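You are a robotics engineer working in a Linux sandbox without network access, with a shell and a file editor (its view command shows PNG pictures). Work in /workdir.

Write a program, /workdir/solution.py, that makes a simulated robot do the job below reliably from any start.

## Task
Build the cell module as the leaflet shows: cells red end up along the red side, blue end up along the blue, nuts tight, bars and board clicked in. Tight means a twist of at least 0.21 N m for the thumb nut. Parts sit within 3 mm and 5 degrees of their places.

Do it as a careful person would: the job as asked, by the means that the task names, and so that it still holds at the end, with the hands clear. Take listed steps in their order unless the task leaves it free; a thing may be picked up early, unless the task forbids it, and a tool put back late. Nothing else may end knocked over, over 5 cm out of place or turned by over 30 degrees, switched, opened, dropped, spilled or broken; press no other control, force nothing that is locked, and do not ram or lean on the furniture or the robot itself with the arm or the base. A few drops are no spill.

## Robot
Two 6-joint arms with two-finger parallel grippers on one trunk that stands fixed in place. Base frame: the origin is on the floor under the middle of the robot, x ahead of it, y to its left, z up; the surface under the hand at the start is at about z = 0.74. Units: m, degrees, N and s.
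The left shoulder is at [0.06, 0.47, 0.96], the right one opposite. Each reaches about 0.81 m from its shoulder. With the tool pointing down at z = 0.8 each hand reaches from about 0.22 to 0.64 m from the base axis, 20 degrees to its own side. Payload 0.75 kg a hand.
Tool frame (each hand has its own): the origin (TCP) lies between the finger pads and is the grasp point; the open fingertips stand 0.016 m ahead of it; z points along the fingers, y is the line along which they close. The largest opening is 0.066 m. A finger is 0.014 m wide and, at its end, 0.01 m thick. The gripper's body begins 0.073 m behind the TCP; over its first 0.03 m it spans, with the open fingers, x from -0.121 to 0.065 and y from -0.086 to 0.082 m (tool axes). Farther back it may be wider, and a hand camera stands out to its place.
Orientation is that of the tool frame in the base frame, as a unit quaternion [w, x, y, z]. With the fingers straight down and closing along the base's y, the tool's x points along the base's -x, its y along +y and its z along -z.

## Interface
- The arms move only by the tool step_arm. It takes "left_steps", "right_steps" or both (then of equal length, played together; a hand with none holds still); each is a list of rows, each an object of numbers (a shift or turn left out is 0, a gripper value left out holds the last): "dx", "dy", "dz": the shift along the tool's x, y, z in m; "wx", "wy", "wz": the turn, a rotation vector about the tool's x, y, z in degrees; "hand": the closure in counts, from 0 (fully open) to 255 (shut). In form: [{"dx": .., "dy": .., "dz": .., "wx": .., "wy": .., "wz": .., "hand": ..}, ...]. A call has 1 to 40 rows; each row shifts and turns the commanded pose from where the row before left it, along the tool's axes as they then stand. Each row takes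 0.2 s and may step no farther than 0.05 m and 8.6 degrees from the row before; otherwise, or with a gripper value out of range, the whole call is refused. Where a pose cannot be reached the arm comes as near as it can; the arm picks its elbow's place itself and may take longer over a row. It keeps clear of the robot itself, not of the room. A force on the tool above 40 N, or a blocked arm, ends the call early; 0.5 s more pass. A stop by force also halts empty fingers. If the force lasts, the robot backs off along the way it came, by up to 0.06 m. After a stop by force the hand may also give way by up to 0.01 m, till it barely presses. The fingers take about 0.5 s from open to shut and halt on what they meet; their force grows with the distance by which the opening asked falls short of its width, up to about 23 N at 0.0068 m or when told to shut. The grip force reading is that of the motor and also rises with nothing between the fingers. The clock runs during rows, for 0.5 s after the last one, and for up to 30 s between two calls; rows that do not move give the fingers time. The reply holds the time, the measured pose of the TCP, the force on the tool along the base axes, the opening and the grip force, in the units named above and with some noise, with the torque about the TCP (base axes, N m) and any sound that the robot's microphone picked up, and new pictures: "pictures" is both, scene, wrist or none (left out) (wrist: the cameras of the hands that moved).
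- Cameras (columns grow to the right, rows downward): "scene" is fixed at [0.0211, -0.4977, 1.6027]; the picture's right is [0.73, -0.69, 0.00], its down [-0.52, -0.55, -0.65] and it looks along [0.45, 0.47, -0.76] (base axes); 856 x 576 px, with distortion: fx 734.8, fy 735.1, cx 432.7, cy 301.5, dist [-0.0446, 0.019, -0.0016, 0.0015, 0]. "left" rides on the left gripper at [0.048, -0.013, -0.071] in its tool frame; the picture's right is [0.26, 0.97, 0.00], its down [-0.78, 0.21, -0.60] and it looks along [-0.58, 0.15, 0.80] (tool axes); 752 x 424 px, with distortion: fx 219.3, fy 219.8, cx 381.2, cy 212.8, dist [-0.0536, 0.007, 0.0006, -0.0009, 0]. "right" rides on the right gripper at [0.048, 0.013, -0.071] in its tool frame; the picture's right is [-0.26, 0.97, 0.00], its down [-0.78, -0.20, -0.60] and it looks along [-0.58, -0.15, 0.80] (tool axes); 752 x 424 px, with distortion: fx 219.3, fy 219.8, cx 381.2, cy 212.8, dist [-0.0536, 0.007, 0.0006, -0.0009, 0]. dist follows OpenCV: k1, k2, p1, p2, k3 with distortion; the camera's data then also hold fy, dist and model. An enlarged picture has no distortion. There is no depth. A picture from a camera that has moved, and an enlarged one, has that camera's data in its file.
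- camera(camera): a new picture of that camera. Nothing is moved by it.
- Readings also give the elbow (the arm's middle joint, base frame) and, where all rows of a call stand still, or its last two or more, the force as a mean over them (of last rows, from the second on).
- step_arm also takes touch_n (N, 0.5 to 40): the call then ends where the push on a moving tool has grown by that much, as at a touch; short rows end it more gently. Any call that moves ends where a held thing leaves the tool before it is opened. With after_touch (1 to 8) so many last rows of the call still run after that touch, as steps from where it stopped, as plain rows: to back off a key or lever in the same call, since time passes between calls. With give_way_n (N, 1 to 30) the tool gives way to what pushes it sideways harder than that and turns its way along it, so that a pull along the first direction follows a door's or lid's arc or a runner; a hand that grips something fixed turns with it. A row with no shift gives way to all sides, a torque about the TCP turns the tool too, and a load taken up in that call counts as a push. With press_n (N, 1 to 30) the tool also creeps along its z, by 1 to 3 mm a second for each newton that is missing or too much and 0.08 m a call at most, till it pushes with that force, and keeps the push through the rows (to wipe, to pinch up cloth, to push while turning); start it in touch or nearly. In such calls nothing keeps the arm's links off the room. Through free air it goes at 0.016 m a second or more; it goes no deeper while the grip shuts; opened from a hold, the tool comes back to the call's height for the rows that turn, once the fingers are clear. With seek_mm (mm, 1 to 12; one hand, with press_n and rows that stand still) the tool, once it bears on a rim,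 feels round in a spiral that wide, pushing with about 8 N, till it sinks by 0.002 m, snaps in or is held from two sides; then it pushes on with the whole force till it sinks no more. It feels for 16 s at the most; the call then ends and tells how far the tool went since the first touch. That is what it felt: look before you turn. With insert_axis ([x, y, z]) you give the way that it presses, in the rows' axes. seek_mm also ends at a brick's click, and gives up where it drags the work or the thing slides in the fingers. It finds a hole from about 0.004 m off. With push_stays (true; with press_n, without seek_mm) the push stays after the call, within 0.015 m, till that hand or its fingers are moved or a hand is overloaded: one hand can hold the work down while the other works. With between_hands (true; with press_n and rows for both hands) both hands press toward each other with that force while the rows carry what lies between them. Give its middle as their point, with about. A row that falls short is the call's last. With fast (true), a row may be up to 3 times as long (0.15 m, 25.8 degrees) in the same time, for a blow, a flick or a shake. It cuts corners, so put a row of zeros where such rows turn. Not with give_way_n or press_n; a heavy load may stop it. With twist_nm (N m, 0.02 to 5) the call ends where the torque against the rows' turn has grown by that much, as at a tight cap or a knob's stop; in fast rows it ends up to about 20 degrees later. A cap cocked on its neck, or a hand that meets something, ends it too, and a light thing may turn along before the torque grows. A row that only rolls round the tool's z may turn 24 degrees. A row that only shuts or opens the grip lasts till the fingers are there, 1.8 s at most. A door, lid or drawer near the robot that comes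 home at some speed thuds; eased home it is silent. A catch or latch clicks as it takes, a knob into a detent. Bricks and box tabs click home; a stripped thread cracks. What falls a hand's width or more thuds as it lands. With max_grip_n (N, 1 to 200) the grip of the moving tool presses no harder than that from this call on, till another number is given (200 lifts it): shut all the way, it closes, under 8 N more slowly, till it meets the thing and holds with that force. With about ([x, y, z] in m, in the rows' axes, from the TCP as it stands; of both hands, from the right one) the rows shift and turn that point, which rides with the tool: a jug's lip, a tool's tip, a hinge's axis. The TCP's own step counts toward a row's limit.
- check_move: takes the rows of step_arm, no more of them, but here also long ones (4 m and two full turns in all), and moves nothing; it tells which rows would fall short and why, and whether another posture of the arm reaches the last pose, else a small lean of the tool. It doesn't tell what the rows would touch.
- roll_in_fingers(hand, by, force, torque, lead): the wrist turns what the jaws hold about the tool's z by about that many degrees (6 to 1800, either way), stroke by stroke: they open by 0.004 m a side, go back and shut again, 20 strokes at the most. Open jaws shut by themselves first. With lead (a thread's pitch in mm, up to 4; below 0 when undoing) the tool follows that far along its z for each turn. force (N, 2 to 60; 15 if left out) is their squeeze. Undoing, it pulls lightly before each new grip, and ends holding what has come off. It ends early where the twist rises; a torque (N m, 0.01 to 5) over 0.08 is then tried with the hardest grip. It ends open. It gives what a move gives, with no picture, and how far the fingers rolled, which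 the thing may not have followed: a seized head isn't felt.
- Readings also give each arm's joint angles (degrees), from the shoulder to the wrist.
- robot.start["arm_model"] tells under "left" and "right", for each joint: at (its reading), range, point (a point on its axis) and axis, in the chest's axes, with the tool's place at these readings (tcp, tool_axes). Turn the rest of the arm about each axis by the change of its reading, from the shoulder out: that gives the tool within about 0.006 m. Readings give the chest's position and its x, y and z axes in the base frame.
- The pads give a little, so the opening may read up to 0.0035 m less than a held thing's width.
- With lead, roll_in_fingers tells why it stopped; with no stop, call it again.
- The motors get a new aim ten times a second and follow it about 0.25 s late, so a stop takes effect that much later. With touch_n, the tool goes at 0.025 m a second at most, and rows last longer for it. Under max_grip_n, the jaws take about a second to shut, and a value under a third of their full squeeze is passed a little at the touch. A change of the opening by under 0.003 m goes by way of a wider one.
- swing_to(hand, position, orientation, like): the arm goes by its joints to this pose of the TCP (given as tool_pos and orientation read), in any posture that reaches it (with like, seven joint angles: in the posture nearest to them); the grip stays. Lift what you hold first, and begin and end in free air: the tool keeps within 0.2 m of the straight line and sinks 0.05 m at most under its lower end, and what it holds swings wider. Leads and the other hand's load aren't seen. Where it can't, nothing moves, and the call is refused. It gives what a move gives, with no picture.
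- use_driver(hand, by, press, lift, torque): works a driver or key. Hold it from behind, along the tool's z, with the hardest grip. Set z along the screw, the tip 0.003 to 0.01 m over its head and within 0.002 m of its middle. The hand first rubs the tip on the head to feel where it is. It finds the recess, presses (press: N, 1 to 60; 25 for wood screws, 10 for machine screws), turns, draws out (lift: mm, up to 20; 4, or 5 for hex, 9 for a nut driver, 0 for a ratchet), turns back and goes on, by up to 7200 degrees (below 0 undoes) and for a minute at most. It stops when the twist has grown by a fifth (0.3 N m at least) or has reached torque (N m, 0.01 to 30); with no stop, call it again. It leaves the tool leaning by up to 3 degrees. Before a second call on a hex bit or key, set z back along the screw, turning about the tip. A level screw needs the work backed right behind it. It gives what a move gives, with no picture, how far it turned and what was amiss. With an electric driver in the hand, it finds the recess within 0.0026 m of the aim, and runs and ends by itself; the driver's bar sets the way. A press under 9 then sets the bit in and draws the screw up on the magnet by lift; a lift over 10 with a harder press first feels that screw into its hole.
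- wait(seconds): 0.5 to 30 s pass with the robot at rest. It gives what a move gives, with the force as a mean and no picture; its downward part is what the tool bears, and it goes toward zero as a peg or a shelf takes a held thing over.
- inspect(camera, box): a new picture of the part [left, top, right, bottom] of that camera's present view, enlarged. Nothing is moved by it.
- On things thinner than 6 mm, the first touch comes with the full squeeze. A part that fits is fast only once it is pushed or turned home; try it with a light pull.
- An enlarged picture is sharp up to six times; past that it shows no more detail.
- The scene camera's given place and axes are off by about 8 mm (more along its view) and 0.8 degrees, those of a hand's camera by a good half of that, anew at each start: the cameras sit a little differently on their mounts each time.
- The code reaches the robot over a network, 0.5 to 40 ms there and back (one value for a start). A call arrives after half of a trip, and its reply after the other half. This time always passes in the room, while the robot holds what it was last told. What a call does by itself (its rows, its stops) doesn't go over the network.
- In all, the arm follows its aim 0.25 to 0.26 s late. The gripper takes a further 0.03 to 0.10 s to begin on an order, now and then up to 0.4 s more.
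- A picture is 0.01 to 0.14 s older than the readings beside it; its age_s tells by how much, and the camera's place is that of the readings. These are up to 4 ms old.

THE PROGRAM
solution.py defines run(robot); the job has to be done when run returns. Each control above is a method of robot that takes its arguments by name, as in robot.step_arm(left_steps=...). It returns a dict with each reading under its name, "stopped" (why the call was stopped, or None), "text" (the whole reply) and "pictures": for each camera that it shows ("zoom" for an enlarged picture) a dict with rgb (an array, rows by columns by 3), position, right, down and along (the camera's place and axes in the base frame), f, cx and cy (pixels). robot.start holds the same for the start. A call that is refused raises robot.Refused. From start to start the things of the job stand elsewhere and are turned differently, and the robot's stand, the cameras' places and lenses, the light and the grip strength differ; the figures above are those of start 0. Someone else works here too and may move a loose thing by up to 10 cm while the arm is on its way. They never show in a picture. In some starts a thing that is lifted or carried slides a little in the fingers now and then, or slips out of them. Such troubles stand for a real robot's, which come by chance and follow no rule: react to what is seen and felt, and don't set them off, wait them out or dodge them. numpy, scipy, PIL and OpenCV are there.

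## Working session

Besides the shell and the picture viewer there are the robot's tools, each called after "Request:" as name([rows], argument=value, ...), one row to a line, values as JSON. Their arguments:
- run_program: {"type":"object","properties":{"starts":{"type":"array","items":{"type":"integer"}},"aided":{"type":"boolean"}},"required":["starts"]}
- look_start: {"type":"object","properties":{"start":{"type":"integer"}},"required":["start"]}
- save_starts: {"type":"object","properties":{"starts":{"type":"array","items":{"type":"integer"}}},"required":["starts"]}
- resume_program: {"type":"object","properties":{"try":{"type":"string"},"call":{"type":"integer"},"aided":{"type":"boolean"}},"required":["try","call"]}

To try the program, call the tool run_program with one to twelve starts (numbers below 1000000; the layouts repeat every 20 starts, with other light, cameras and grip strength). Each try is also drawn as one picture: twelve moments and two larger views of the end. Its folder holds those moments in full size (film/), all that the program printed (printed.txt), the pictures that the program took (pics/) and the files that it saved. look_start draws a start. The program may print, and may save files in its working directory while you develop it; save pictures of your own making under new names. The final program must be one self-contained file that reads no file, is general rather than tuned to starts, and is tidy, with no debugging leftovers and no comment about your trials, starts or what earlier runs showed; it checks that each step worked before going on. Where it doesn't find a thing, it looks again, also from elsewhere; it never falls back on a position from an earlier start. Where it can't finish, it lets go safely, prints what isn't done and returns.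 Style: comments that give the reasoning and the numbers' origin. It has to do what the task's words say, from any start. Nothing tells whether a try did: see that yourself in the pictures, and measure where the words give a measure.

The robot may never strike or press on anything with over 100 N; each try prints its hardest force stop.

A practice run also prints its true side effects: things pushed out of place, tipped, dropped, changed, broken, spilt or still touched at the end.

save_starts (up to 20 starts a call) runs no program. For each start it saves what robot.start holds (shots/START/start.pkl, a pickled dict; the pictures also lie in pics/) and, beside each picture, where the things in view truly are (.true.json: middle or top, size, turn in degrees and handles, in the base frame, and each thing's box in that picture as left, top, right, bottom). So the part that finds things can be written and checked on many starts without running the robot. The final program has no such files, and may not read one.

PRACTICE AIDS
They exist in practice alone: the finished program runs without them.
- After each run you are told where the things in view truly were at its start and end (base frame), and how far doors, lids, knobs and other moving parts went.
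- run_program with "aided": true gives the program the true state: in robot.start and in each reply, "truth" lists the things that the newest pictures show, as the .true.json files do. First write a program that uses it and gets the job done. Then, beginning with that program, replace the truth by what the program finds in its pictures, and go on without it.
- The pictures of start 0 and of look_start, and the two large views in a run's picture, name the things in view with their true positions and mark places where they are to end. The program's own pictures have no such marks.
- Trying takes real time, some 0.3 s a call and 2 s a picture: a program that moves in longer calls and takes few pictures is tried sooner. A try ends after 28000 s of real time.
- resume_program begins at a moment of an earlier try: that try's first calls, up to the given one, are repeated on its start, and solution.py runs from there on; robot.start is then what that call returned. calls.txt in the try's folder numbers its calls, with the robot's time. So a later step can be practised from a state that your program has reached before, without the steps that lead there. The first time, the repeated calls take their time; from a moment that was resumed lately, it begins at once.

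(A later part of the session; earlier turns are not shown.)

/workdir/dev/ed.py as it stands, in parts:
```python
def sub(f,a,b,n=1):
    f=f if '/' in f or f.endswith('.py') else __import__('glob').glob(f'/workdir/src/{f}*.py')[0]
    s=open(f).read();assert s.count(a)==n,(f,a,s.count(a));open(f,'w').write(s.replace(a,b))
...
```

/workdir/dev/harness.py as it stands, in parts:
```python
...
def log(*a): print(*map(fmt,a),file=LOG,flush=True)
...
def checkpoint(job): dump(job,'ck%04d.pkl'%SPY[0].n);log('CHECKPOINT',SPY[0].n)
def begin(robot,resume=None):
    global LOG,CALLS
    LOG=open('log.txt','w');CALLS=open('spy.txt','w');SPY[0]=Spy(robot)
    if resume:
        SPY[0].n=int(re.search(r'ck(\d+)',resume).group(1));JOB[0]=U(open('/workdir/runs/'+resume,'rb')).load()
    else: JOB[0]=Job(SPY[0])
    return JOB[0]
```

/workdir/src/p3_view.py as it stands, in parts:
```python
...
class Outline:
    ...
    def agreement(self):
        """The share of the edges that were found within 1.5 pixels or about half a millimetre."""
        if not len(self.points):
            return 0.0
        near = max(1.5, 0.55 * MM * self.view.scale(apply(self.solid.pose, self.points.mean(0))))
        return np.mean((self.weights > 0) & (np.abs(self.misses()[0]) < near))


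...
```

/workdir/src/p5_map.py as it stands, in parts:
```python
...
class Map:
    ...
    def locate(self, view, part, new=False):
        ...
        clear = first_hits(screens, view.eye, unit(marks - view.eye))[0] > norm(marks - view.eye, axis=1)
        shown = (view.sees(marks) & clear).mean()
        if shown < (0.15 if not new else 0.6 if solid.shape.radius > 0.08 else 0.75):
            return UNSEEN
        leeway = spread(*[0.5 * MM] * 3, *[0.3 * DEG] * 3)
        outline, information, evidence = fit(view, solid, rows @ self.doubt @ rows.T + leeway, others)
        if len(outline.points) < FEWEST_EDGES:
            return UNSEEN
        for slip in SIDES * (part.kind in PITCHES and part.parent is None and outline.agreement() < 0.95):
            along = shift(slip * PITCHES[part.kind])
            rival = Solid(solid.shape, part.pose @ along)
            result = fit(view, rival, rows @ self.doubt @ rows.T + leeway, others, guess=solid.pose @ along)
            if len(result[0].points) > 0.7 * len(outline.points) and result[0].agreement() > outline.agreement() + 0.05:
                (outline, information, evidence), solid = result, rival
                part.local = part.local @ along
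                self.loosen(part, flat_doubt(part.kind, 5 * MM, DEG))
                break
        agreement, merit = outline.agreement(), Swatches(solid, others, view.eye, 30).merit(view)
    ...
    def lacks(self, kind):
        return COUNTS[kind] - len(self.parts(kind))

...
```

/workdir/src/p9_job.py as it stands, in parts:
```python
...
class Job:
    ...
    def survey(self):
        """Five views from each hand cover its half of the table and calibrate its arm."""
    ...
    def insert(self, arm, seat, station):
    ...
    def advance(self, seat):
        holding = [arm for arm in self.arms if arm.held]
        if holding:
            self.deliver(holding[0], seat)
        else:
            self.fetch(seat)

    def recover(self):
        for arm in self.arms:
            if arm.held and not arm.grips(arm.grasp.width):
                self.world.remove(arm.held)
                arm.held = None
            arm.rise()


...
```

```bash
cd /workdir; cat src/p9_job.py; cat dev/harness.py dev/core.py dev/mock.py
```

```text
# ---------------------------------------------------------------- the job

# The part of a hand camera's picture that looks between and past the fingers.
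BOX = (150, 0, 610, 259)


class Seat:
    """A part's place in the module: its pose on the holder, and how it goes in."""

    def __init__(self, kind, place, depth, force, rest=np.eye(4)):
        self.kind, self.local, self.rest = kind, shift(*np.array(place) * MM) @ rest, rest
        self.depth, self.force, self.part = depth * MM, force, None


def leaflet_steps():
    """The leaflet's steps, in order; the seats within one step may be filled in any order."""
    return [
        [Seat("strip", (0, 0, 6), 14, 4)],
        [Seat("cell", (x, -SOCKETS_Y, 6), 14, 4) for x in SOCKETS_X],
        [Seat("cell", (x, SOCKETS_Y, 6), 14, 4, FLIP) for x in SOCKETS_X],
        [Seat("top", (0, 0, 68), 21, 6)],
        [Seat("nut", (s * STUDS_X, 0, 80.2), 15.8, 4) for s in SIDES],
        [Seat("red bar", (0, -FRAMES_Y, 80.2), 4.8, 20), Seat("blue bar", (0, FRAMES_Y, 80.2), 4.8, 20)],
        [Seat("board", (0, 0, 89), 10, 20)],
    ]


class Job:
    def __init__(self, robot):
        self.robot, self.world, self.steps = robot, Map(), leaflet_steps()
        self.arms = [Arm(robot, self.world, side) for side in ("left", "right")]
        self.arms[0].other, self.arms[1].other = self.arms[::-1]

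    @property
    def holder(self):
        return self.world.parts("holder")[0]

    def loose(self, kind):
        return [part for part in self.world.parts(kind) if part.parent is None]

    def note(self, *words):
        pass

    # ------------------------------------------------------------ looking

    def look(self, arm, fallen=False):
        return self.world.study(arm.view_of(arm.picture(BOX)), fallen)

    def look_at(self, arm, spot, distance, roll):
        tool = arm.viewpoint(np.array([*spot[:2], TABLE]), distance, roll)
        if tool is not None:
            arm.travel(tool, 0, hand=None if arm.held else WIDEST)
        return tool is not None

    def survey(self):
        """Five views from each hand cover its half of the table and calibrate its arm."""
        for arm in self.arms[::-1]:
            side = np.sign(arm.shoulder[1])
            for n, (x, y, distance, roll) in enumerate((
                    (0.37, 0.04, 0.36, 0), (0.6, 0.04, 0.36, 30), (0.57, 0.33, 0.35, -45),
                    (0.38, 0.33, 0.36, -100), (0.45, 0.14, 0.3, 80))):
                if self.look_at(arm, (x, side * y), distance, side * roll * DEG):
                    view = arm.view_of(arm.picture(BOX))
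                    if n in (0, 3):
                        arm.find_mount(view)
                    self.world.study(view)

    def watch(self, arm):
        """Look at the held part and at what lies under it. If it doesn't show where it was, it has
        slid in the fingers, so it is sought farther afield."""
        view = arm.view_of(arm.picture(BOX))
        seen = self.world.study(view)
        if arm.held not in seen:
            self.loosen_held(arm, 5 * MM, 10 * DEG)
            if self.world.locate(view, arm.held) == THERE:
                seen.append(arm.held)
        return seen

    # ------------------------------------------------------------ taking and leaving

    def need(self, part):
        if part not in self.world.parts():
            raise Trouble(f"the {part.kind} was no longer where it had been seen")

    def take(self, arm, part, station, grasp):
        tool = station.best(arm, grasp)[1]
        opening = grasp.opening(tool, station.where, True)
        way = inv(part.pose) @ tool
        arm.travel(tool, 0.11, hand=WIDEST)
        self.look(arm)
        self.need(part)
        arm.descend(part.pose @ way, 0.036, 0.11, hand=opening)
        self.look(arm)
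        self.need(part)
        arm.descend(part.pose @ way, 0.008, 0.036, pace=0.008)
        arm.descend(part.pose @ way, 0, 0.008, pace=0.004)
        self.close_on(arm, part, grasp, opening)
        arm.descend(arm.tool.pose, 0.03, 0, pace=0.008)

    def close_on(self, arm, part, grasp, opening):
        """The jaws centre the part and square it up; along the pads it stays where it was."""
        ideal, pinch = inv(grasp.local), shift(*grasp.pinch)
        off = min((gap(inv(arm.tool.pose) @ part.pose @ same @ pinch, ideal @ pinch) for same in alike(part.kind)),
                  key=norm)
        arm.grip(0)
        self.note("took", part.kind, off, arm.opening)
        if not arm.grips(grasp.width):
            arm.grip(opening)
            raise Trouble(f"the {part.kind} wasn't between the fingers")
        arm.held, arm.grasp = part, grasp
        local = nudged(ideal @ pinch, off * (1, 0, 1, 0, 1, 0)) @ inv(pinch)
        self.world.attach(part, arm.tool, local, np.zeros((6, 6)))
        self.loosen_held(arm, 1.2 * MM, 2.5 * DEG)

    def loosen_held(self, arm, slide, pivot):
        """A held part can slide along the pads and pivot between them; it gives little in other ways."""
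        lever = carry(arm.held.local[:3, 3] - PINCH)
        twist = 0.8 if arm.held.kind.endswith("bar") else 0.15
        doubt = spread(slide, 0.15 * slide, slide, 0.15 * pivot, pivot, twist * pivot)
        self.world.loosen(arm.held, lever @ doubt @ lever.T)

    def let_go(self, arm, parent, where, doubt):
        """Leave the held part at a pose in the parent's frame, and draw the hand clear of it."""
        part, arm.held = arm.held, None
        arm.relax()
        arm.grip(arm.grasp.width + 5.5 * MM)
        self.world.attach(part, parent, where, doubt)
        arm.descend(arm.tool.pose, 0.035, 0, pace=0.008)
        return part

    def set_down(self, arm, station):
        part = arm.held
        where = station.best(arm, arm.grasp)[1] @ inv(arm.grasp.local)
        arm.travel(where @ inv(part.local), 0.05)
        self.loosen_held(arm, MM, 2 * DEG)
        self.watch(arm)
        arm.descend(where @ inv(part.local), 6 * MM, 0.05)
        self.note("down", arm.sink(where @ inv(part.local), 2))
        where[:2, 3] += (part.middle - apply(where, part.shape.middle))[:2]
        self.let_go(arm, None, where, flat_doubt(part.kind, 2 * MM, 2 * DEG))
        self.look(arm)

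    def hand_over(self, giver, grasp, offer, way):
        """Turn a part over: the other hand takes it from another side."""
        taker, part = giver.other, giver.held
        way, opening = giver.grasp.local @ way, grasp.width + 0.012
        giver.travel(offer, 0)
        self.loosen_held(giver, MM, 2 * DEG)
        self.watch(giver)
        giver.offering, taker.parked = True, False
        try:
            taker.swing(part.pose @ way @ shift(z=-STANDOFF), hand=WIDEST)
            for back in (0.04, 0.01):
                view = taker.view_of(taker.picture(BOX))
                verdict = self.world.locate(view, part)
                self.show(view)
                self.note("offered", verdict, gap(part.pose @ way, taker.tool.pose))
                taker.glide(part.pose @ way @ shift(z=-back), pace=0.008, hand=opening)
            taker.glide(part.pose @ way, pace=0.004)
            self.close_on(taker, part, grasp, opening)
            giver.held = None
            giver.grip(giver.grasp.width + 0.008)
            giver.glide(giver.tool.pose @ shift(z=-0.05), pace=0.01, free=False)
        finally:
            giver.offering = False
        giver.park()

    def show(self, view):
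        pass

    def insert(self, arm, seat, station):
        part, local = arm.held, inv(self.holder.pose) @ station.best(arm, arm.grasp)[1] @ inv(arm.grasp.local)

        def aim(x=0.0, y=0.0):
            return self.holder.pose @ shift(x, y) @ local @ inv(part.local)

        def misfit():
            d = gap(part.pose @ inv(seat.rest), self.holder.pose @ local @ inv(seat.rest))
            return both(self.holder.pose[:3, :3].T) @ d

        # A cell passes the ledge of the cooling strip's pad 3 mm out from its socket.
        aside = 3 * MM * np.sign(seat.local[1, 3]) if seat.kind == "cell" else 0
        high, low = 0.075 if seat.kind == "cell" else seat.depth + 0.04, seat.depth + 0.014
        arm.travel(aim(y=aside), high)
        self.loosen_held(arm, MM, 2 * DEG)
        self.watch(arm)
        arm.descend(aim(y=aside), low, high)
        for attempt in range(8):
            self.watch(arm)
            arm.descend(aim(), seat.depth + 6 * MM, low, pace=0.004)
            self.note("above", misfit())
            self.misfit = misfit
            height = arm.sink(aim(), seat.force, seat.depth)
            self.misfit = None
            self.note("sunk", misfit())
            arm.relax()
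            self.world.loosen(self.holder, flat_doubt("holder", MM, 0.7 * DEG))
            self.loosen_held(arm, 0.7 * MM, 2 * DEG)
            self.watch(arm)
            self.note("seen", misfit())
            if misfit()[2] < 3 * MM:
                break
            arm.descend(aim(), low + 0.01, height, pace=0.004)
            arm.descend(aim(), low, low + 0.01, pace=0.004)
        else:
            raise Trouble(f"the {seat.kind} wouldn't go in")
        seat.part = self.let_go(arm, self.holder, local, spread(*[0.5 * MM] * 3, DEG, DEG, 0.5 * DEG))
        self.look(arm)
        self.note("left", misfit())

    # ------------------------------------------------------------ routes

    def target(self, seat):
        solids = self.world.solids(but=[arm.held for arm in self.arms])
        return Station(seat.kind, self.holder.pose @ seat.local, solids, seat.depth + 0.012, seating=True)

    def spots(self, part, rest):
        """Free poses in the middle of the table at which a part can be left for a better grasp."""
        others = [p for p in self.world.parts() if p is not part]
        yaws = (0,) if part.kind in ROUND else np.arange(0, 360 // len(alike(part.kind)), 30) * DEG
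        for x, y in itertools.product(np.arange(0.34, 0.57, 0.03), np.arange(-0.36, 0.37, 0.03)):
            room = min(p.distance(np.array([[x, y, TABLE + 0.01]]))[0] for p in others)
            if room > np.abs(part.shape.points[:, :2]).max() + 0.03 and part.kind != "board":
                yield from (pose(rz(yaw), (x, y, TABLE)) @ rest for yaw in yaws)

    def by_way_of_table(self, part, seat, target, arms, before=(), only=None):
        """Cost, arm, grasp and spot of the best way to the seat with a stop on the table, for these arms
        and the stations that they serve first."""
        others, best = self.world.solids(but=[part]), (np.inf, None, None, None)
        spots = [Station(part.kind, where, others) for where in self.spots(part, seat.rest)]
        listed = [(least(arms, [*before, spot], only) + least(self.arms, [spot, target]), spot) for spot in spots]
        for bound, spot in sorted(listed, key=first)[:30]:
            if bound + DETOUR < best[0] - 1:
                cost, arm, grasp = choose(arms, [*before, spot], only)
                cost += choose(self.arms, [spot, target])[0] + DETOUR
                best = min(best, (cost, arm, grasp, spot), key=first)
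        return best

    def takings(self, taker, target):
        """The grasps with which a hand may take a part over, with the cost from there on, best first."""
        ideal, listed = choose(self.arms, [target])[0], []
        for grasp in grasps(target.kind):
            if (target.where @ grasp.local)[2, 2] < -0.8:
                by_table = np.inf if target.kind == "board" else ideal + DETOUR + 1
                listed.append((grasp.cost + min(target.best(taker, grasp)[0], by_table), grasp))
        return [entry for entry in sorted(listed, key=first) if entry[0] < np.inf]

    def by_way_of_hands(self, source, target, giver):
        """Cost, arm and grasp of the best way to take up a part that the other hand has to take over."""
        best, takings = (np.inf, None, None), self.takings(giver.other, target)
        for bound, _, grasp in sorted(choices([giver], [source], None), key=first):
            if takings and bound + takings[0][0] + 2 * DETOUR < best[0]:
                onward = next((cost for cost, taking in takings if passes(grasp, taking)), np.inf)
                best = min(best, (grasp.cost + source.best(giver, grasp)[0] + onward + 2 * DETOUR, giver, grasp), key=first)
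        return best

    def fetch(self, seat):
        """Take up the loose part that is the easiest to bring to this seat."""
        target = self.target(seat)
        sources = {part: Station(part.kind, part.pose, self.world.solids(but=[part]), picking=True)
                   for part in self.loose(seat.kind)}
        parts = sorted(sources, key=lambda part: least(self.arms, [sources[part]]))
        ready = [part for part in parts if part.pose[:3, 2] @ target.where[:3, 2] > 0.9]
        nearest = sorted(parts, key=lambda part: least(self.arms, [sources[part], target]))
        routes = [choose(self.arms, [sources[part], target]) + (part,) for part in nearest[:3]]
        if ready and min(map(first, routes)) > choose(self.arms, [target])[0] + DETOUR + 2:
            routes.append(self.by_way_of_table(ready[0], seat, target, self.arms, [sources[ready[0]]])[:3] + (ready[0],))
        for part in [part for part in parts if part not in ready][:3]:
            routes += [self.by_way_of_hands(sources[part], target, arm) + (part,) for arm in self.arms]
        cost, arm, grasp, part = min(routes, key=first, default=(np.inf, None, None, None))
        if cost == np.inf:
            raise Trouble(f"no {seat.kind} lies where a hand can take it")
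        self.note("fetch", seat.kind, arm.side, grasp.tilt, "cost", cost, part.middle)
        self.take(arm, part, sources[part], grasp)

    def deliver(self, arm, seat):
        """Bring the held part one leg nearer to its seat."""
        target, detour = self.target(seat), (np.inf,)
        cost = choose([arm], [target], arm.grasp)[0]
        if cost > choose(self.arms, [target])[0] + DETOUR and (target.where @ arm.grasp.local)[2, 2] < -0.5:
            detour = self.by_way_of_table(arm.held, seat, target, [arm], only=arm.grasp)
        self.note("deliver", arm.side, arm.grasp.tilt, cost, detour[0])
        if detour[0] < cost:
            return self.set_down(arm, detour[3])
        if cost < np.inf:
            return self.insert(arm, seat, target)
        for _, grasp in self.takings(arm.other, target):
            cost, offer, way = meeting(arm, grasp) if passes(arm.grasp, grasp) else (np.inf, None, None)
            if cost < np.inf:
                return self.hand_over(arm, grasp, offer, way)
        raise Trouble(f"there is no way to bring the {seat.kind} to its seat")

    def advance(self, seat):
        holding = [arm for arm in self.arms if arm.held]
        if holding:
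            self.deliver(holding[0], seat)
        else:
            self.fetch(seat)

    def recover(self):
        for arm in self.arms:
            if arm.held and not arm.grips(arm.grasp.width):
                self.world.remove(arm.held)
                arm.held = None
            arm.rise()


# What a stop on the table adds to a route's cost.
DETOUR = 3
"""dev-only: logging robot, overlays, checkpoints"""
import sys,time,pickle,os,traceback,re
sys.path.insert(0,'/workdir/dev')
os.environ['OMP_NUM_THREADS']=os.environ['OPENBLAS_NUM_THREADS']='1'
import core
from core import *
LOG=None
def fmt(x):
    if isinstance(x,np.ndarray) and x.shape==(6,): return '[%.1f %.1f %.1f|%.1f %.1f %.1f]'%tuple(x*[1e3,1e3,1e3,57.3,57.3,57.3])
    if isinstance(x,np.ndarray) and x.shape==(3,): return '(%.1f %.1f %.1f)'%tuple(x*1e3)
    if isinstance(x,float): return '%.4g'%x
    if isinstance(x,str) and 'clock' in x: return short(x)
    return str(x)
def short(t): return ' / '.join(l for l in t.split('\n') if l.strip() and not re.match(r'(left_|right_|chest|clock|(left|right) joints allow)',l))[:400]
def log(*a): print(*map(fmt,a),file=LOG,flush=True)
class Spy:
    def __init__(s,r,n=0): s.r=r;s.start=r.start;s.Refused=r.Refused;s.n=n;s.clock=0
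    def __getattr__(s,name):
        f=getattr(s.r,name)
        def g(**k):
            s.n+=1;r=f(**k);s.clock=r.get('clock',s.clock)
            if name not in('inspect',):
                side=k.get('hand') or ('left' if 'left_steps' in k else 'right')
                o={a:b for a,b in k.items() if not a.endswith('_steps') and a not in('position','orientation','like','insert_axis','hand')}
                t=short(r['text'])
                print('  #%d t=%.0f'%(s.n,s.clock),name,side[0],len(k.get(side+'_steps',[])),o or '',r[side+'_tool_pos'],'F',r[side+'_ft_force'],'w',r[side+'_grip_width'],t,file=CALLS,flush=True)
                if 'ound' in t or r['stopped']: log('  !#%d'%s.n,t)
            return r
        return g
M=[];R=[]
def marks(o):
    if not len(o.points) or not hasattr(o,'weights'): return np.zeros((0,3))
    m=o.misses()[0];return np.c_[o.view.project(apply(o.solid.pose,o.points)),np.where(o.weights>0,np.where(abs(m)<1.5,0,1),2)]
def report(self,view,part,o,ag,shown,me):
    new=getattr(part,'score',0)
    if part is not None: part.score=0
    if not new or ag>.7: M.append(marks(o))
    if part is not None and (new and ag>.7 or not new and (ag<.7 or me<.5 or part.parent is not None and not isinstance(part.parent,Part))): R.append('%s%s=%.2f/%.2f/%.1f'%('+'*bool(new),part.kind,ag,me,shown))
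Map.report=report
_study=Map.study;SPY=[None]
def show(view):
    im=view.rgb.copy();im[view.free==0]=im[view.free==0]//4*3+(20,0,0)
    for m in M:
        for x,y,c in m: cv2.circle(im,(int(x*16),int(y*16)),11,[(0,255,0),(255,255,0),(255,0,255)][int(c)],-1,cv2.LINE_AA,4)
    cv2.putText(im,str(SPY[0].n),(5,20),0,.7,(0,255,255),2)
    cv2.imwrite('o%04d.jpg'%SPY[0].n,im[...,::-1],[1,88])
def study(self,view,*a,**k):
    before=self.parts();r=_study(self,view,*a,**k);show(view)
    gone=[p.kind for p in before if p not in self.parts()]
    if R or gone: log('   look#%d'%SPY[0].n,len(r),*R,('GONE',gone) if gone else '')
    M.clear();R.clear();return r
def jshow(self,view): show(view);log('   look#%d'%SPY[0].n,*R);M.clear();R.clear()
Job.show=jshow
_view_of=Limb.view_of;JOB=[None]
def view_of(self,picture):
    if JOB[0]: dump((JOB[0],self.side,picture),'s%04d.pkl'%SPY[0].n)
    return _view_of(self,picture)
Limb.view_of=view_of
Map.study=study
Job.note=lambda self,*a:log('%d t=%.0f'%(SPY[0].n,SPY[0].clock),*a)
def step_note(self,goal):
    m=getattr(JOB[0],'misfit',None)
    if m: print('      goal %.1f'%(goal*1e3),fmt(m()),file=CALLS,flush=True)
Arm.step_note=step_note
class P(pickle.Pickler):
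    def persistent_id(s,o):
        if isinstance(o,Spy): return 'robot'
        if isinstance(o,Shape): return ('shape',[k for k in SHAPES if SHAPES[k] is o][0])
        if isinstance(o,Grasp): return ('grasp',o.kind,grasps(o.kind).index(o))
class U(pickle.Unpickler):
    def persistent_load(s,i): return SPY[0] if i=='robot' else SHAPES[i[1]] if i[0]=='shape' else grasps(i[1])[i[2]]
def dump(o,f):
    job=JOB[0];job.misfit=None;t=job.world.templates;job.world.templates={}
    for a in job.arms: a.reply={k:v for k,v in a.reply.items() if k!='pictures'}
    P(open(f,'wb')).dump(o);job.world.templates=t
def checkpoint(job): dump(job,'ck%04d.pkl'%SPY[0].n);log('CHECKPOINT',SPY[0].n)
def begin(robot,resume=None):
    global LOG,CALLS
    LOG=open('log.txt','w');CALLS=open('spy.txt','w');SPY[0]=Spy(robot)
    if resume:
        SPY[0].n=int(re.search(r'ck(\d+)',resume).group(1));JOB[0]=U(open('/workdir/runs/'+resume,'rb')).load()
    else: JOB[0]=Job(SPY[0])
    return JOB[0]
import glob
for _f in sorted(glob.glob('/workdir/src/p*.py')): exec(compile(open(_f).read(),_f,'exec'))
np.set_printoptions(precision=4,suppress=True,linewidth=200)
"""kinematic dry run of the planner on saved layouts, with the true map and no pictures"""
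from tv import *
import sys,traceback
class Mock:
    Refused=Exception
    def __init__(s,st):
        s.start=st;s.p={k:pose_in(st,k) for k in('left','right')};s.w={k:.066 for k in s.p};s.rows=0;s.job=None;s.low=1;s.where=''
    def reply(s):
        r={'stopped':None,'text':''}
        for k,p in s.p.items():
            r[k+'_tool_pos']=p[:3,3];r[k+'_orientation']=np.roll(Rotation.from_matrix(p[:3,:3]).as_quat(),1);r[k+'_grip_width']=s.w[k];r[k+'_joint angles']=[0]*7
        return r
    def swing_to(s,**k): return s.reply()
    def step_arm(s,**k):
        for side in s.p:
            for row in k.get(side+'_steps',[]):
                d=np.array([row.get(n,0) for n in('dx','dy','dz','wx','wy','wz')]);s.rows+=1
                assert norm(d[:3])<.05 and norm(d[3:])<8.6
                s.p[side]=s.p[side]@pose(turn(d[3:]*DEG),d[:3])
                if 'hand' in row: s.w[side]=.066*(1-row['hand']/255) if row['hand']<255 else s.width
                if CHECK:
                    arm=[a for a in s.job.arms if a.side==side][0]
                    hand=Solid(hand_shape(round(s.w[side]/MM)),s.p[side])
                    obs=[p.snapshot() for p in s.job.world.parts() if p not in(arm.held,arm.other.held,s.part)]
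                    c=clearance(hand,obs+[Solid(hand_shape(round(s.w[arm.other.side]/MM)),s.p[arm.other.side])])
                    if c<s.low: s.low=c;s.where=[f.name for f in traceback.extract_stack() if 'p9' in f.filename][-1]+':'+s.kind
        return s.reply()
import os;CHECK=int(os.environ.get('CHECK',0));TOPPLE=int(os.environ.get('TOPPLE',0))
Arm.BIAS=Arm.BAND=np.zeros(6)
Arm.learn_friction=lambda *a:None
def sink(self,base,*a): self.glide(base);return 0.
Arm.sink=sink
Arm.picture=lambda *a:None;Limb.view_of=lambda *a:None
Map.study=lambda self,*a,**k:self.parts();Map.locate=lambda *a,**k:THERE
_c=Job.close_on
def close_on(self,arm,part,grasp,*a): self.robot.width=grasp.width-MM;return _c(self,arm,part,grasp,*a)
Job.close_on=close_on
_t=Job.take
def take(self,arm,part,*a): self.robot.part=part;return _t(self,arm,part,*a)
Job.take=take
def go(i):
    st=pickle.load(open(f'/workdir/shots/{i}/start.pkl','rb'));R=Mock(st);job=R.job=Job(R);out=[];t=time.time();R.part=None
    for p in truth(i): job.world.add(p,np.eye(6)*1e-8)
    def note(self,*a):
        if a[0]=='fetch': out.append(' %s:'%(a[1][:2]))
        if a[0]=='deliver': out.append('>%s%d'%(a[1][0],a[2])+('T' if a[4]<a[3] else 'H' if a[3]==np.inf else '(%.0f)'%a[3]*int(a[3]>4)))
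    Job.note=note
    if TOPPLE:
        for k in('strip','red bar','board','nut','cell'):
            p=job.world.parts(k)[0];p.local=pose(rz(yaw_of(p.pose)),[*p.pose[:2,3],TABLE])@RESTS[k][-1][0]
            if k=='board': job.world.remove(job.world.parts('stand')[0])
    for step in job.steps:
        for seat in step:
            R.kind=seat.kind
            for _ in range(6):
                if seat.part is None:
                    try: job.advance(seat)
                    except Trouble as e: out.append(' TROUBLE %s '%e);job.recover();break
    print(i,'%.0fs rows %.0fs low %.1f %s'%(time.time()-t,R.rows*.2,R.low/MM,R.where),''.join(out),flush=True)
if __name__=='__main__':
    for i in (map(int,sys.argv[1:]) if sys.argv[1:] else range(20)): go(i)
```

```bash
cd /workdir; cat dev/ed.py dev/d1.py dev/tv.py dev/o.py dev/snap.py dev/vis.py; ls start0/pics shots/0
```

```text
def sub(f,a,b,n=1):
    f=f if '/' in f or f.endswith('.py') else __import__('glob').glob(f'/workdir/src/{f}*.py')[0]
    s=open(f).read();assert s.count(a)==n,(f,a,s.count(a));open(f,'w').write(s.replace(a,b))
def cut(f,a,b,new):
    f=f if '/' in f or f.endswith('.py') else __import__('glob').glob(f'/workdir/src/{f}*.py')[0]
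    s=open(f).read();assert s.count(a)==1,(f,a,s.count(a));i=s.index(a);j=s.index(b,i+1) if b else len(s);open(f,'w').write(s[:i]+new+s[j:])
from s2 import *
import sys
def go(i,verbose):
    st,log=load(i);W,A=setup(st);T=truth(i);ims=[];t0=time.time()
    for n,(s,pic,_,op) in enumerate(log):
        M=[];R=[]
        def rep(view,part,o,ag,shown,me):
            M.append(marks(o))
            if part is not None and (getattr(part,'score',0) or ag<.7 or me<.55): R.append('%s%s=%.2f/%.2f'%(part.kind,'(%.2f)'%part.score if getattr(part,'score',0) else '',ag,me));part.score=0
        W.report=rep;t=time.time();a=A[s];a.other.follow(op);v=a.view_of(pic)
        if n%5==0: a.find_mount(v)
        r=W.study(v)
        if verbose: print(n,s[0],'%.1fs'%(time.time()-t),len(r),' '.join(R))
        ims.append(draw(v,M))
    print(i,'%.0fs'%(time.time()-t0),'LACK',{k:W.lacks(k) for k in SHAPES if W.lacks(k)},compare(W.parts(),T),[(p.pose[:2,3].round(2),round(yaw_of(p.pose)/DEG)) for p in W.parts('leaflet')])
    if verbose: grid(ims[:6],2,'v/a.png');grid(ims[6:],2,'v/b.png')
if __name__=='__main__':
  if len(sys.argv)>1: go(int(sys.argv[1]),1)
  else:
    for i in STARTS: go(i,0)
import sys;sys.path.insert(0,'/workdir/dev')
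import pickle,json,time,copy
import core
from core import *
from vis import grid,loadpic
import kin
NAME={'black cell holder':'holder','round cell':'cell','cooling strip':'strip','white top holder':'top','thumb nut':'nut','red collector bar':'red bar','blue collector bar':'blue bar','green monitor board':'board','cell rack':'rack'}
def truth(i):
    Th=json.load(open(f'/workdir/shots/{i%20}/pics/000_scene.true.json'))['things'];P=[]
    for t in Th:
        k=NAME.get(t['name'])
        if k: P.append(Part(k,pose(rz(t['yaw']*DEG),[*t['centre'][:2],t['foot_top_z'][0]])))
        if k=='board': P.append(Part('stand',P[-1].pose@shift(0,0,-.006)))
    r=[p for p in P if p.kind=='cell' and p.pose[2,3]>.743]
    R=r[0].pose[:3,:3];u=np.array([p.pose[:3,3] for p in r])@R
    if not any(p.kind=='rack' for p in P):
        x=u[:,0].min()+.075 if np.ptp(u[:,0])>.14 else u[:,0].min()+(.075 if np.ptp(u[:,0])>.09 else .025)
        P.append(Part('rack',pose(R,R@[x,u[:,1].min()+.0275,.74])))
    return P
def marks(o):
    if not len(o.points) or not hasattr(o,'weights'): return np.zeros((0,3))
    m=o.misses()[0]
    return np.c_[o.view.project(apply(o.solid.pose,o.points)),np.where(o.weights>0,np.where(abs(m)<1.5,0,1),2)]
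def draw(view,M,scale=1):
    im=view.rgb.copy();im[view.free==0]=im[view.free==0]//2+(60,0,0)
    if scale!=1: im=cv2.resize(im,None,fx=scale,fy=scale,interpolation=cv2.INTER_CUBIC)
    for m in M:
        for x,y,c in m: cv2.circle(im,(int(((x+.5)*scale-.5)*16),int(((y+.5)*scale-.5)*16)),12,[(0,255,0),(255,255,0),(255,0,255)][int(c)],-1,cv2.LINE_AA,4)
    return im
def compare(parts,T):
    out=[];A=[];B=[]
    for p in parts:
        c=[t for t in T if t.kind==p.kind]
        if c:
            t=min(c,key=lambda t:norm(t.pose[:2,3]-p.pose[:2,3]));out.append((p,t))
            if norm(t.pose[:2,3]-p.pose[:2,3])<.04 and p.kind not in('rack','stand'): A.append(complex(*p.pose[:2,3]));B.append(complex(*t.pose[:2,3]))
    A,B=np.array(A),np.array(B);r=np.sum((B-B.mean())*np.conj(A-A.mean()));r/=abs(r)+1e-20
    return ' '.join('%s:%.1f'%(p.kind,1e3*abs((complex(*p.pose[:2,3])-A.mean())*r+B.mean()-complex(*t.pose[:2,3]))) for p,t in out)+' | gauge %.1fmm %.2fdeg'%(1e3*abs(A.mean()-B.mean()),np.angle(r)/DEG)
import sys,cv2,numpy as np,glob
from vis import grid
d=glob.glob(f'/workdir/runs/{sys.argv[1]}_start{sys.argv[2]}')[0]
ims=[cv2.imread(f'{d}/o{int(n):04d}.jpg')[...,::-1] for n in sys.argv[3:]]
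grid(ims,2,'/workdir/v/a.png')
from harness import *
import harness
class Dummy: n=0;clock=0
SPY[0]=Dummy();harness.LOG=sys.stdout
def snap(run,start,n):
    job,side,pic=U(open(f'/workdir/runs/{run}_start{start}/s{n:04d}.pkl','rb')).load();SPY[0].n=n
    return job,[a for a in job.arms if a.side==side][0],pic
import numpy as np,cv2,json,pickle
from kin import *
def camT(p): return T(np.array([p['right'],p['down'],p['along']]).T,p['position'])
def proj(p,X,C=None):
    C=camT(p) if C is None else C
    Y=(np.atleast_2d(X)-C[:3,3])@C[:3,:3];x=Y[:,0]/Y[:,2];y=Y[:,1]/Y[:,2]
    d=p.get('dist')
    if d is not None:
        r=x*x+y*y;k=1+d[0]*r+d[1]*r*r+d[4]*r**3
        x,y=x*k+2*d[2]*x*y+d[3]*(r+2*x*x),y*k+d[2]*(r+2*y*y)+2*d[3]*x*y
    return np.c_[p['f']*x+p['cx'],p.get('fy',p['f'])*y+p['cy']]
def loadpic(f):
    p=json.load(open(f[:-4]+'.json'));p['rgb']=cv2.imread(f)[...,::-1].copy();return p
def grid(ims,n,f):
    h=max(i.shape[0] for i in ims);w=max(i.shape[1] for i in ims)
    ims=[np.pad(i,((0,h-i.shape[0]),(0,w-i.shape[1]),(0,0))) for i in ims]
    while len(ims)%n: ims.append(ims[0]*0)
    cv2.imwrite(f,np.vstack([np.hstack(ims[i:i+n]) for i in range(0,len(ims),n)])[...,::-1])
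shots/0:
pics
start.pkl

start0/pics:
000_left.json
000_left.png
000_right.json
000_right.png
000_scene.json
000_scene.png
```

View /workdir/start0/pics/000_scene.png

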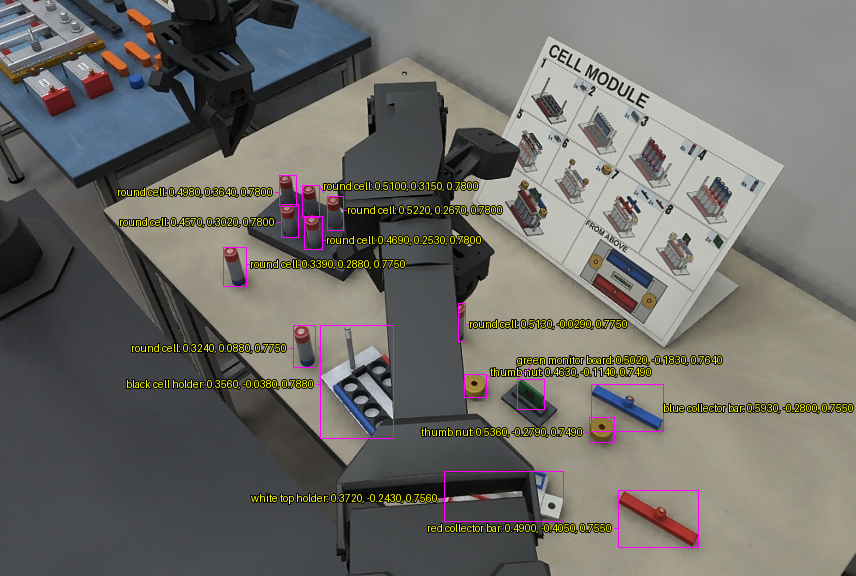

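```bash
cd /workdir; PYTHONPATH=dev python - <<'E'
from ed import *
sub('p5','''        for slip in SIDES * (part.kind in PITCHES and part.parent is None and outline.agreement() < 0.95):
''','''        aliased = part.kind in PITCHES and part.parent is None and outline.agreement() < 0.95
        for slip in SIDES if aliased else ():
''')
E
time python dev/d1.py 2>&1 | cut -c1-330
```

```text
0 23s LACK {} holder:0.1 top:0.4 rack:0.2 strip:0.3 red bar:0.9 blue bar:0.4 board:0.7 stand:0.6 nut:0.5 nut:0.3 cell:0.4 cell:0.5 cell:0.8 cell:0.3 cell:0.4 cell:0.6 cell:0.2 cell:0.4 | gauge 1.6mm -0.13deg [(array([ 0.73, -0.05]), -93)]
2 20s LACK {} holder:0.5 top:0.9 rack:0.5 strip:0.1 red bar:0.6 blue bar:1.6 board:0.5 stand:0.5 nut:0.5 nut:0.5 cell:0.2 cell:0.4 cell:0.4 cell:0.4 cell:0.3 cell:0.5 cell:0.3 cell:0.9 | gauge 3.0mm 0.48deg [(array([ 0.74, -0.05]), -92)]
3 14s LACK {} holder:0.3 top:0.5 rack:49.6 strip:0.2 red bar:0.8 blue bar:0.5 board:0.6 stand:0.5 nut:0.4 nut:0.9 cell:0.5 cell:0.5 cell:0.6 cell:0.8 cell:0.3 cell:0.2 cell:0.3 cell:0.4 | gauge 9.7mm 1.36deg [(array([ 0.69, -0.02]), -90)]
6 18s LACK {} holder:0.4 top:1.0 rack:0.4 strip:1.0 red bar:1.3 blue bar:0.9 board:0.4 stand:0.3 nut:0.7 nut:0.5 cell:0.6 cell:0.6 cell:0.7 cell:0.6 cell:0.7 cell:0.3 cell:0.4 cell:0.5 | gauge 1.5mm 0.34deg [(array([ 0.74, -0.12]), -101)]
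9 20s LACK {} holder:0.2 top:0.6 rack:50.2 strip:0.2 red bar:0.9 blue bar:0.9 board:0.7 stand:0.5 nut:0.5 nut:0.2 cell:0.4 cell:0.5 cell:0.5 cell:1.0 cell:1.1 cell:0.7 cell:0.7 cell:0.5 | gauge 6.9mm 0.28deg [(array([ 0.65, -0.01]), -101)]
13 22s LACK {} holder:0.2 top:1.5 rack:50.4 strip:0.3 red bar:0.6 blue bar:0.9 board:0.3 stand:0.2 nut:0.4 nut:1.1 cell:0.6 cell:0.2 cell:0.2 cell:0.2 cell:0.2 cell:0.2 cell:1.1 cell:0.4 | gauge 5.6mm 0.02deg [(array([ 0.74, -0.07]), -91)]
15 21s LACK {} holder:0.2 top:0.1 rack:0.9 strip:0.7 red bar:0.1 blue bar:0.2 board:1.2 stand:1.0 nut:0.7 nut:0.5 cell:0.6 cell:0.3 cell:0.5 cell:0.2 cell:0.8 cell:0.4 cell:1.1 cell:0.3 | gauge 6.2mm -0.40deg [(array([ 0.66, -0.12]), -85)]
18 18s LACK {} holder:0.1 top:0.6 rack:0.9 strip:0.5 red bar:0.3 blue bar:0.1 board:0.5 stand:0.5 nut:0.4 nut:0.4 cell:0.8 cell:0.2 cell:0.8 cell:0.3 cell:0.3 cell:0.2 cell:0.4 cell:0.3 | gauge 5.6mm 0.69deg [(array([ 0.71, -0.05]), -84)]
real	2m38.599s
user	2m38.537s
sys	0m1.529s
```

```bash
cd /workdir; cat > solution.py <<'E'
import sys
sys.path.insert(0,'/workdir/dev')
from harness import *
def run(robot):
    job=begin(robot)
    try:
        job.survey();log('lack',{k:job.world.lacks(k) for k in SHAPES if job.world.lacks(k)})
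        for step in job.steps[:4]:
            for seat in step:
                for _ in range(8):
                    if seat.part is None:
                        checkpoint(job)
                        try: job.advance(seat)
                        except Trouble as t: log('TROUBLE',t);job.recover()
                if seat.part is None: return log('GIVE UP')
        checkpoint(job)
    except Exception: log(traceback.format_exc())
E
```

```text
(no output)
```

Request:
run_program(starts=[0,1,2,5,6,14])

```text
start 0: the program ran to its end; ended at 650 s after 373 calls; force stops 0; side effects: none; picture: runs/011_start0/film.png
truly, at the start (base frame, m): black cell holder middle [0.356, -0.038, 0.788], turned 84.0 degrees; round cell middle [0.339, 0.288, 0.775], turned 59.0 degrees; round cell middle [0.457, 0.302, 0.78], turned -76.0 degrees; round cell middle [0.469, 0.253, 0.78], turned -76.0 degrees; round cell middle [0.324, 0.088, 0.775], turned -92.0 degrees; round cell middle [0.498, 0.364, 0.78], turned -76.0 degrees; round cell middle [0.51, 0.315, 0.78], turned -76.0 degrees; round cell middle [0.522, 0.267, 0.78], turned -76.0 degrees; round cell middle [0.513, -0.029, 0.775], turned 141.0 degrees; cooling strip middle [0.527, 0.107, 0.762], turned 43.0 degrees; white top holder middle [0.372, -0.243, 0.756], turned -62.0 degrees; thumb nut middle [0.463, -0.114, 0.749], turned 174.0 degrees; red collector bar middle [0.49, -0.405, 0.755], turned 101.0 degrees; thumb nut middle [0.536, -0.279, 0.749], turned -122.0 degrees; blue collector bar middle [0.593, -0.28, 0.755], turned -79.0 degrees; green monitor board middle [0.502, -0.183, 0.764], turned -88.0 degrees
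truly, at the end (base frame, m): black cell holder middle [0.356, -0.038, 0.788], turned 84.0 degrees; round cell middle [0.339, 0.288, 0.775], turned 59.0 degrees; round cell middle [0.384, -0.002, 0.781], turned -116.0 degrees; round cell middle [0.329, -0.075, 0.781], turned 26.0 degrees; round cell middle [0.377, -0.079, 0.781], turned 40.0 degrees; round cell middle [0.498, 0.364, 0.78], turned -76.0 degrees; round cell middle [0.379, -0.053, 0.781], turned -120.0 degrees; round cell middle [0.382, -0.027, 0.781], turned -120.0 degrees; round cell middle [0.332, -0.049, 0.781], turned -166.0 degrees; cooling strip middle [0.356, -0.039, 0.768], turned -95.0 degrees; white top holder middle [0.372, -0.243, 0.756], turned -62.0 degrees; thumb nut middle [0.463, -0.114, 0.749], turned 174.0 degrees; red collector bar middle [0.49, -0.405, 0.755], turned 101.0 degrees; thumb nut middle [0.536, -0.279, 0.749], turned -122.0 degrees; blue collector bar middle [0.593, -0.28, 0.755], turned -79.0 degrees; green monitor board middle [0.502, -0.183, 0.764], turned -88.0 degrees

start 1: the program ran to its end; ended at 473 s after 272 calls; force stops 0; side effects: none; picture: runs/011_start1/film.png
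truly, at the start (base frame, m): black cell holder middle [0.326, 0.051, 0.788], turned -87.0 degrees; round cell middle [0.339, 0.448, 0.775], turned -99.0 degrees; round cell middle [0.352, 0.325, 0.78], turned -90.0 degrees; round cell middle [0.352, 0.275, 0.78], turned -90.0 degrees; round cell middle [0.274, 0.189, 0.775], turned 176.0 degrees; round cell middle [0.538, 0.272, 0.775], turned 90.0 degrees; round cell middle [0.407, 0.325, 0.78], turned -90.0 degrees; round cell middle [0.407, 0.275, 0.78], turned -90.0 degrees; round cell middle [0.41, 0.059, 0.775], turned -147.0 degrees; cooling strip middle [0.561, -0.17, 0.762], turned 160.0 degrees; white top holder middle [0.335, -0.263, 0.756], turned -121.0 degrees; thumb nut middle [0.438, 0.129, 0.749], turned -89.0 degrees; red collector bar middle [0.442, -0.198, 0.755], turned -95.0 degrees; thumb nut middle [0.413, -0.035, 0.749], turned -135.0 degrees; blue collector bar middle [0.53, -0.265, 0.755], turned 83.0 degrees; green monitor board middle [0.495, -0.031, 0.764], turned -96.0 degrees
truly, at the end (base frame, m): black cell holder middle [0.327, 0.052, 0.788], turned -87.0 degrees; round cell middle [0.339, 0.448, 0.775], turned -99.0 degrees; round cell middle [0.301, 0.089, 0.781], turned -51.0 degrees; round cell middle [0.353, 0.275, 0.78], turned -90.0 degrees; round cell middle [0.274, 0.189, 0.775], turned 176.0 degrees; round cell middle [0.538, 0.272, 0.775], turned 90.0 degrees; round cell middle [0.303, 0.063, 0.781], turned -153.0 degrees; round cell middle [0.408, 0.275, 0.78], turned -90.0 degrees; round cell middle [0.304, 0.038, 0.781], turned -172.0 degrees; cooling strip middle [0.327, 0.052, 0.768], turned -87.0 degrees; white top holder middle [0.335, -0.263, 0.756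], turned -121.0 degrees; thumb nut middle [0.438, 0.129, 0.749], turned -89.0 degrees; red collector bar middle [0.442, -0.198, 0.755], turned -95.0 degrees; thumb nut middle [0.413, -0.035, 0.749], turned -135.0 degrees; blue collector bar middle [0.53, -0.265, 0.755], turned 83.0 degrees; green monitor board middle [0.495, -0.031, 0.764], turned -96.0 degrees

start 2: the program ran to its end; ended at 893 s after 512 calls; force stops 0; side effects: none; picture: runs/011_start2/film.png
truly, at the start (base frame, m): black cell holder middle [0.436, -0.086, 0.788], turned -93.0 degrees; round cell middle [0.378, 0.261, 0.775], turned 169.0 degrees; round cell middle [0.452, 0.225, 0.78], turned -90.0 degrees; round cell middle [0.452, 0.175, 0.78], turned -90.0 degrees; round cell middle [0.501, 0.042, 0.775], turned -5.0 degrees; round cell middle [0.653, 0.225, 0.775], turned -53.0 degrees; round cell middle [0.507, 0.225, 0.78], turned -90.0 degrees; round cell middle [0.507, 0.175, 0.78], turned -90.0 degrees; round cell middle [0.694, -0.072, 0.775], turned 160.0 degrees; cooling strip middle [0.607, 0.145, 0.762], turned -148.0 degrees; white top holder middle [0.431, -0.324, 0.756], turned -90.0 degrees; thumb nut middle [0.609, -0.034, 0.749], turned 128.0 degrees; red collector bar middle [0.522, -0.185, 0.755], turned 90.0 degrees; thumb nut middle [0.615, -0.236, 0.749], turned -76.0 degrees; blue collector bar middle [0.549, -0.418, 0.755], turned 57.0 degrees; green monitor board middle [0.569, -0.161, 0.764], turned -82.0 degrees
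truly, at the end (base frame, m): black cell holder middle [0.434, -0.082, 0.788], turned -94.0 degrees; round cell middle [0.41, -0.093, 0.781], turned 157.0 degrees; round cell middle [0.457, -0.096, 0.781], turned 141.0 degrees; round cell middle [0.459, -0.071, 0.781], turned 108.0 degrees; round cell middle [0.414, -0.041, 0.781], turned -9.0 degrees; round cell middle [0.412, -0.067, 0.781], turned -129.0 degrees; round cell middle [0.461, -0.045, 0.781], turned 154.0 degrees; round cell middle [0.408, -0.119, 0.781], turned -51.0 degrees; cooling strip middle [0.434, -0.082, 0.768], turned -94.0 degrees; white top holder middle [0.434, -0.082, 0.824], turned -95.0 degrees; thumb nut middle [0.609, -0.034, 0.749], turned 128.0 degrees; red collector bar middle [0.522, -0.185, 0.755], turned 90.0 degrees; thumb nut middle [0.615, -0.236, 0.749], turned -76.0 degrees; green monitor board middle [0.569, -0.161, 0.764], turned -82.0 degrees; card stand middle [0.569, -0.161, 0.748], turned -82.0 degrees; cell rack middle [0.478, 0.202, 0.751], turned -90.0 degrees

start 5: the program ran to its end; ended at 346 s after 158 calls; force stops 1, the hardest at 40 N; side effects: none; picture: runs/011_start5/film.png
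truly, at the start (base frame, m): black cell holder middle [0.367, -0.1, 0.788], turned -3.0 degrees; round cell middle [0.494, 0.221, 0.775], turned -155.0 degrees; round cell middle [0.355, 0.179, 0.78], turned -90.0 degrees; round cell middle [0.354, 0.129, 0.78], turned -90.0 degrees; round cell middle [0.354, 0.079, 0.78], turned -90.0 degrees; round cell middle [0.552, 0.217, 0.775], turned 34.0 degrees; round cell middle [0.41, 0.179, 0.78], turned -90.0 degrees; round cell middle [0.409, 0.129, 0.78], turned -90.0 degrees; round cell middle [0.488, 0.092, 0.775], turned -2.0 degrees; cooling strip middle [0.575, 0.028, 0.762], turned 117.0 degrees; white top holder middle [0.386, -0.245, 0.756], turned -153.0 degrees; thumb nut middle [0.531, -0.244, 0.749], turned -14.0 degrees; red collector bar middle [0.476, -0.364, 0.755], turned 28.0 degrees; thumb nut middle [0.629, -0.337, 0.749], turned 126.0 degrees; blue collector bar middle [0.537, -0.094, 0.755], turned -75.0 degrees; green monitor board middle [0.605, -0.214, 0.764], turned -83.0 degrees
truly, at the end (base frame, m): black cell holder middle [0.365, -0.1, 0.788], turned -3.0 degrees; round cell middle [0.494, 0.221, 0.775], turned -155.0 degrees; round cell middle [0.346, -0.003, 0.775], turned -108.0 degrees; round cell middle [0.699, 0.148, 0.751], turned 29.0 degrees; round cell middle [0.325, -0.122, 0.781], turned -62.0 degrees; round cell middle [0.552, 0.217, 0.775], turned 34.0 degrees; round cell middle [0.409, 0.179, 0.78], turned -90.0 degrees; round cell middle [0.409, 0.129, 0.78], turned -90.0 degrees; round cell middle [0.488, 0.092, 0.775], turned -2.0 degrees; cooling strip middle [0.366, -0.1, 0.768], turned 177.0 degrees; white top holder middle [0.386, -0.245, 0.756], turned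 -153.0 degrees; thumb nut middle [0.531, -0.244, 0.749], turned -14.0 degrees; red collector bar middle [0.476, -0.364, 0.755], turned 28.0 degrees; thumb nut middle [0.629, -0.337, 0.749], turned 126.0 degrees; blue collector bar middle [0.537, -0.094, 0.755], turned -75.0 degrees; green monitor board middle [0.605, -0.214, 0.764], turned -83.0 degrees

start 6: the program ran to its end; ended at 838 s after 485 calls; force stops 0; side effects: none; picture: runs/011_start6/film.png
truly, at the start (base frame, m): black cell holder middle [0.441, -0.133, 0.788], turned -92.0 degrees; round cell middle [0.287, 0.273, 0.775], turned -179.0 degrees; round cell middle [0.402, 0.175, 0.78], turned -90.0 degrees; round cell middle [0.402, 0.125, 0.78], turned -90.0 degrees; round cell middle [0.402, 0.075, 0.78], turned -90.0 degrees; round cell middle [0.457, 0.225, 0.78], turned -90.0 degrees; round cell middle [0.457, 0.175, 0.78], turned -90.0 degrees; round cell middle [0.457, 0.125, 0.78], turned -90.0 degrees; round cell middle [0.584, -0.029, 0.775], turned 61.0 degrees; cooling strip middle [0.602, -0.37, 0.762], turned -60.0 degrees; white top holder middle [0.327, -0.322, 0.756], turned -98.0 degrees; thumb nut middle [0.595, -0.263, 0.749], turned -173.0 degrees; red collector bar middle [0.417, -0.368, 0.755], turned -102.0 degrees; thumb nut middle [0.537, -0.122, 0.749], turned 77.0 degrees; blue collector bar middle [0.496, -0.409, 0.755], turned -56.0 degrees; green monitor board middle [0.642, -0.175, 0.764], turned -76.0 degrees
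truly, at the end (base frame, m): black cell holder middle [0.441, -0.133, 0.788], turned -92.0 degrees; round cell middle [0.287, 0.273, 0.775], turned -179.0 degrees; round cell middle [0.467, -0.095, 0.781], turned 142.0 degrees; round cell middle [0.418, -0.119, 0.781], turned -89.0 degrees; round cell middle [0.419, -0.093, 0.781], turned -151.0 degrees; round cell middle [0.466, -0.121, 0.781], turned 139.0 degrees; round cell middle [0.417, -0.145, 0.781], turned -85.0 degrees; round cell middle [0.416, -0.171, 0.781], turned -59.0 degrees; round cell middle [0.465, -0.147, 0.781], turned -22.0 degrees; cooling strip middle [0.442, -0.132, 0.768], turned 88.0 degrees; white top holder middle [0.327, -0.322, 0.756], turned -98.0 degrees; thumb nut middle [0.595, -0.263, 0.749], turned -173.0 degrees; red collector bar middle [0.417, -0.368, 0.755], turned -102.0 degrees; thumb nut middle [0.537, -0.122, 0.749], turned 77.0 degrees; blue collector bar middle [0.496, -0.409, 0.755], turned -56.0 degrees; green monitor board middle [0.642, -0.175, 0.764], turned -76.0 degrees

start 14: the program ran to its end; ended at 703 s after 393 calls; force stops 0; side effects: none; picture: runs/011_start14/film.png
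truly, at the start (base frame, m): black cell holder middle [0.378, -0.071, 0.788], turned -45.0 degrees; round cell middle [0.308, 0.355, 0.775], turned 142.0 degrees; round cell middle [0.349, 0.183, 0.78], turned -91.0 degrees; round cell middle [0.347, 0.133, 0.78], turned -91.0 degrees; round cell middle [0.346, 0.084, 0.78], turned -91.0 degrees; round cell middle [0.405, 0.232, 0.78], turned -91.0 degrees; round cell middle [0.404, 0.182, 0.78], turned -91.0 degrees; round cell middle [0.402, 0.132, 0.78], turned -91.0 degrees; round cell middle [0.51, 0.003, 0.775], turned -11.0 degrees; cooling strip middle [0.557, 0.065, 0.762], turned -85.0 degrees; white top holder middle [0.338, -0.402, 0.756], turned -98.0 degrees; thumb nut middle [0.55, -0.074, 0.749], turned 34.0 degrees; red collector bar middle [0.459, -0.275, 0.755], turned 96.0 degrees; thumb nut middle [0.512, -0.232, 0.749], turned 106.0 degrees; blue collector bar middle [0.469, -0.402, 0.755], turned -119.0 degrees; green monitor board middle [0.639, -0.082, 0.764], turned -101.0 degrees
truly, at the end (base frame, m): black cell holder middle [0.378, -0.071, 0.788], turned -45.0 degrees; round cell middle [0.308, 0.355, 0.775], turned 142.0 degrees; round cell middle [0.334, -0.06, 0.781], turned -120.0 degrees; round cell middle [0.389, -0.115, 0.781], turned 156.0 degrees; round cell middle [0.352, -0.079, 0.781], turned -71.0 degrees; round cell middle [0.367, -0.026, 0.781], turned 48.0 degrees; round cell middle [0.386, -0.045, 0.781], turned 179.0 degrees; round cell middle [0.371, -0.097, 0.781], turned -42.0 degrees; round cell middle [0.405, -0.063, 0.781], turned 95.0 degrees; cooling strip middle [0.378, -0.071, 0.768], turned -44.0 degrees; white top holder middle [0.338, -0.402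, 0.756], turned -98.0 degrees; thumb nut middle [0.55, -0.074, 0.749], turned 34.0 degrees; red collector bar middle [0.459, -0.275, 0.755], turned 96.0 degrees; thumb nut middle [0.512, -0.232, 0.749], turned 106.0 degrees; blue collector bar middle [0.469, -0.402, 0.755], turned -119.0 degrees; green monitor board middle [0.639, -0.082, 0.764], turned -101.0 degrees
```

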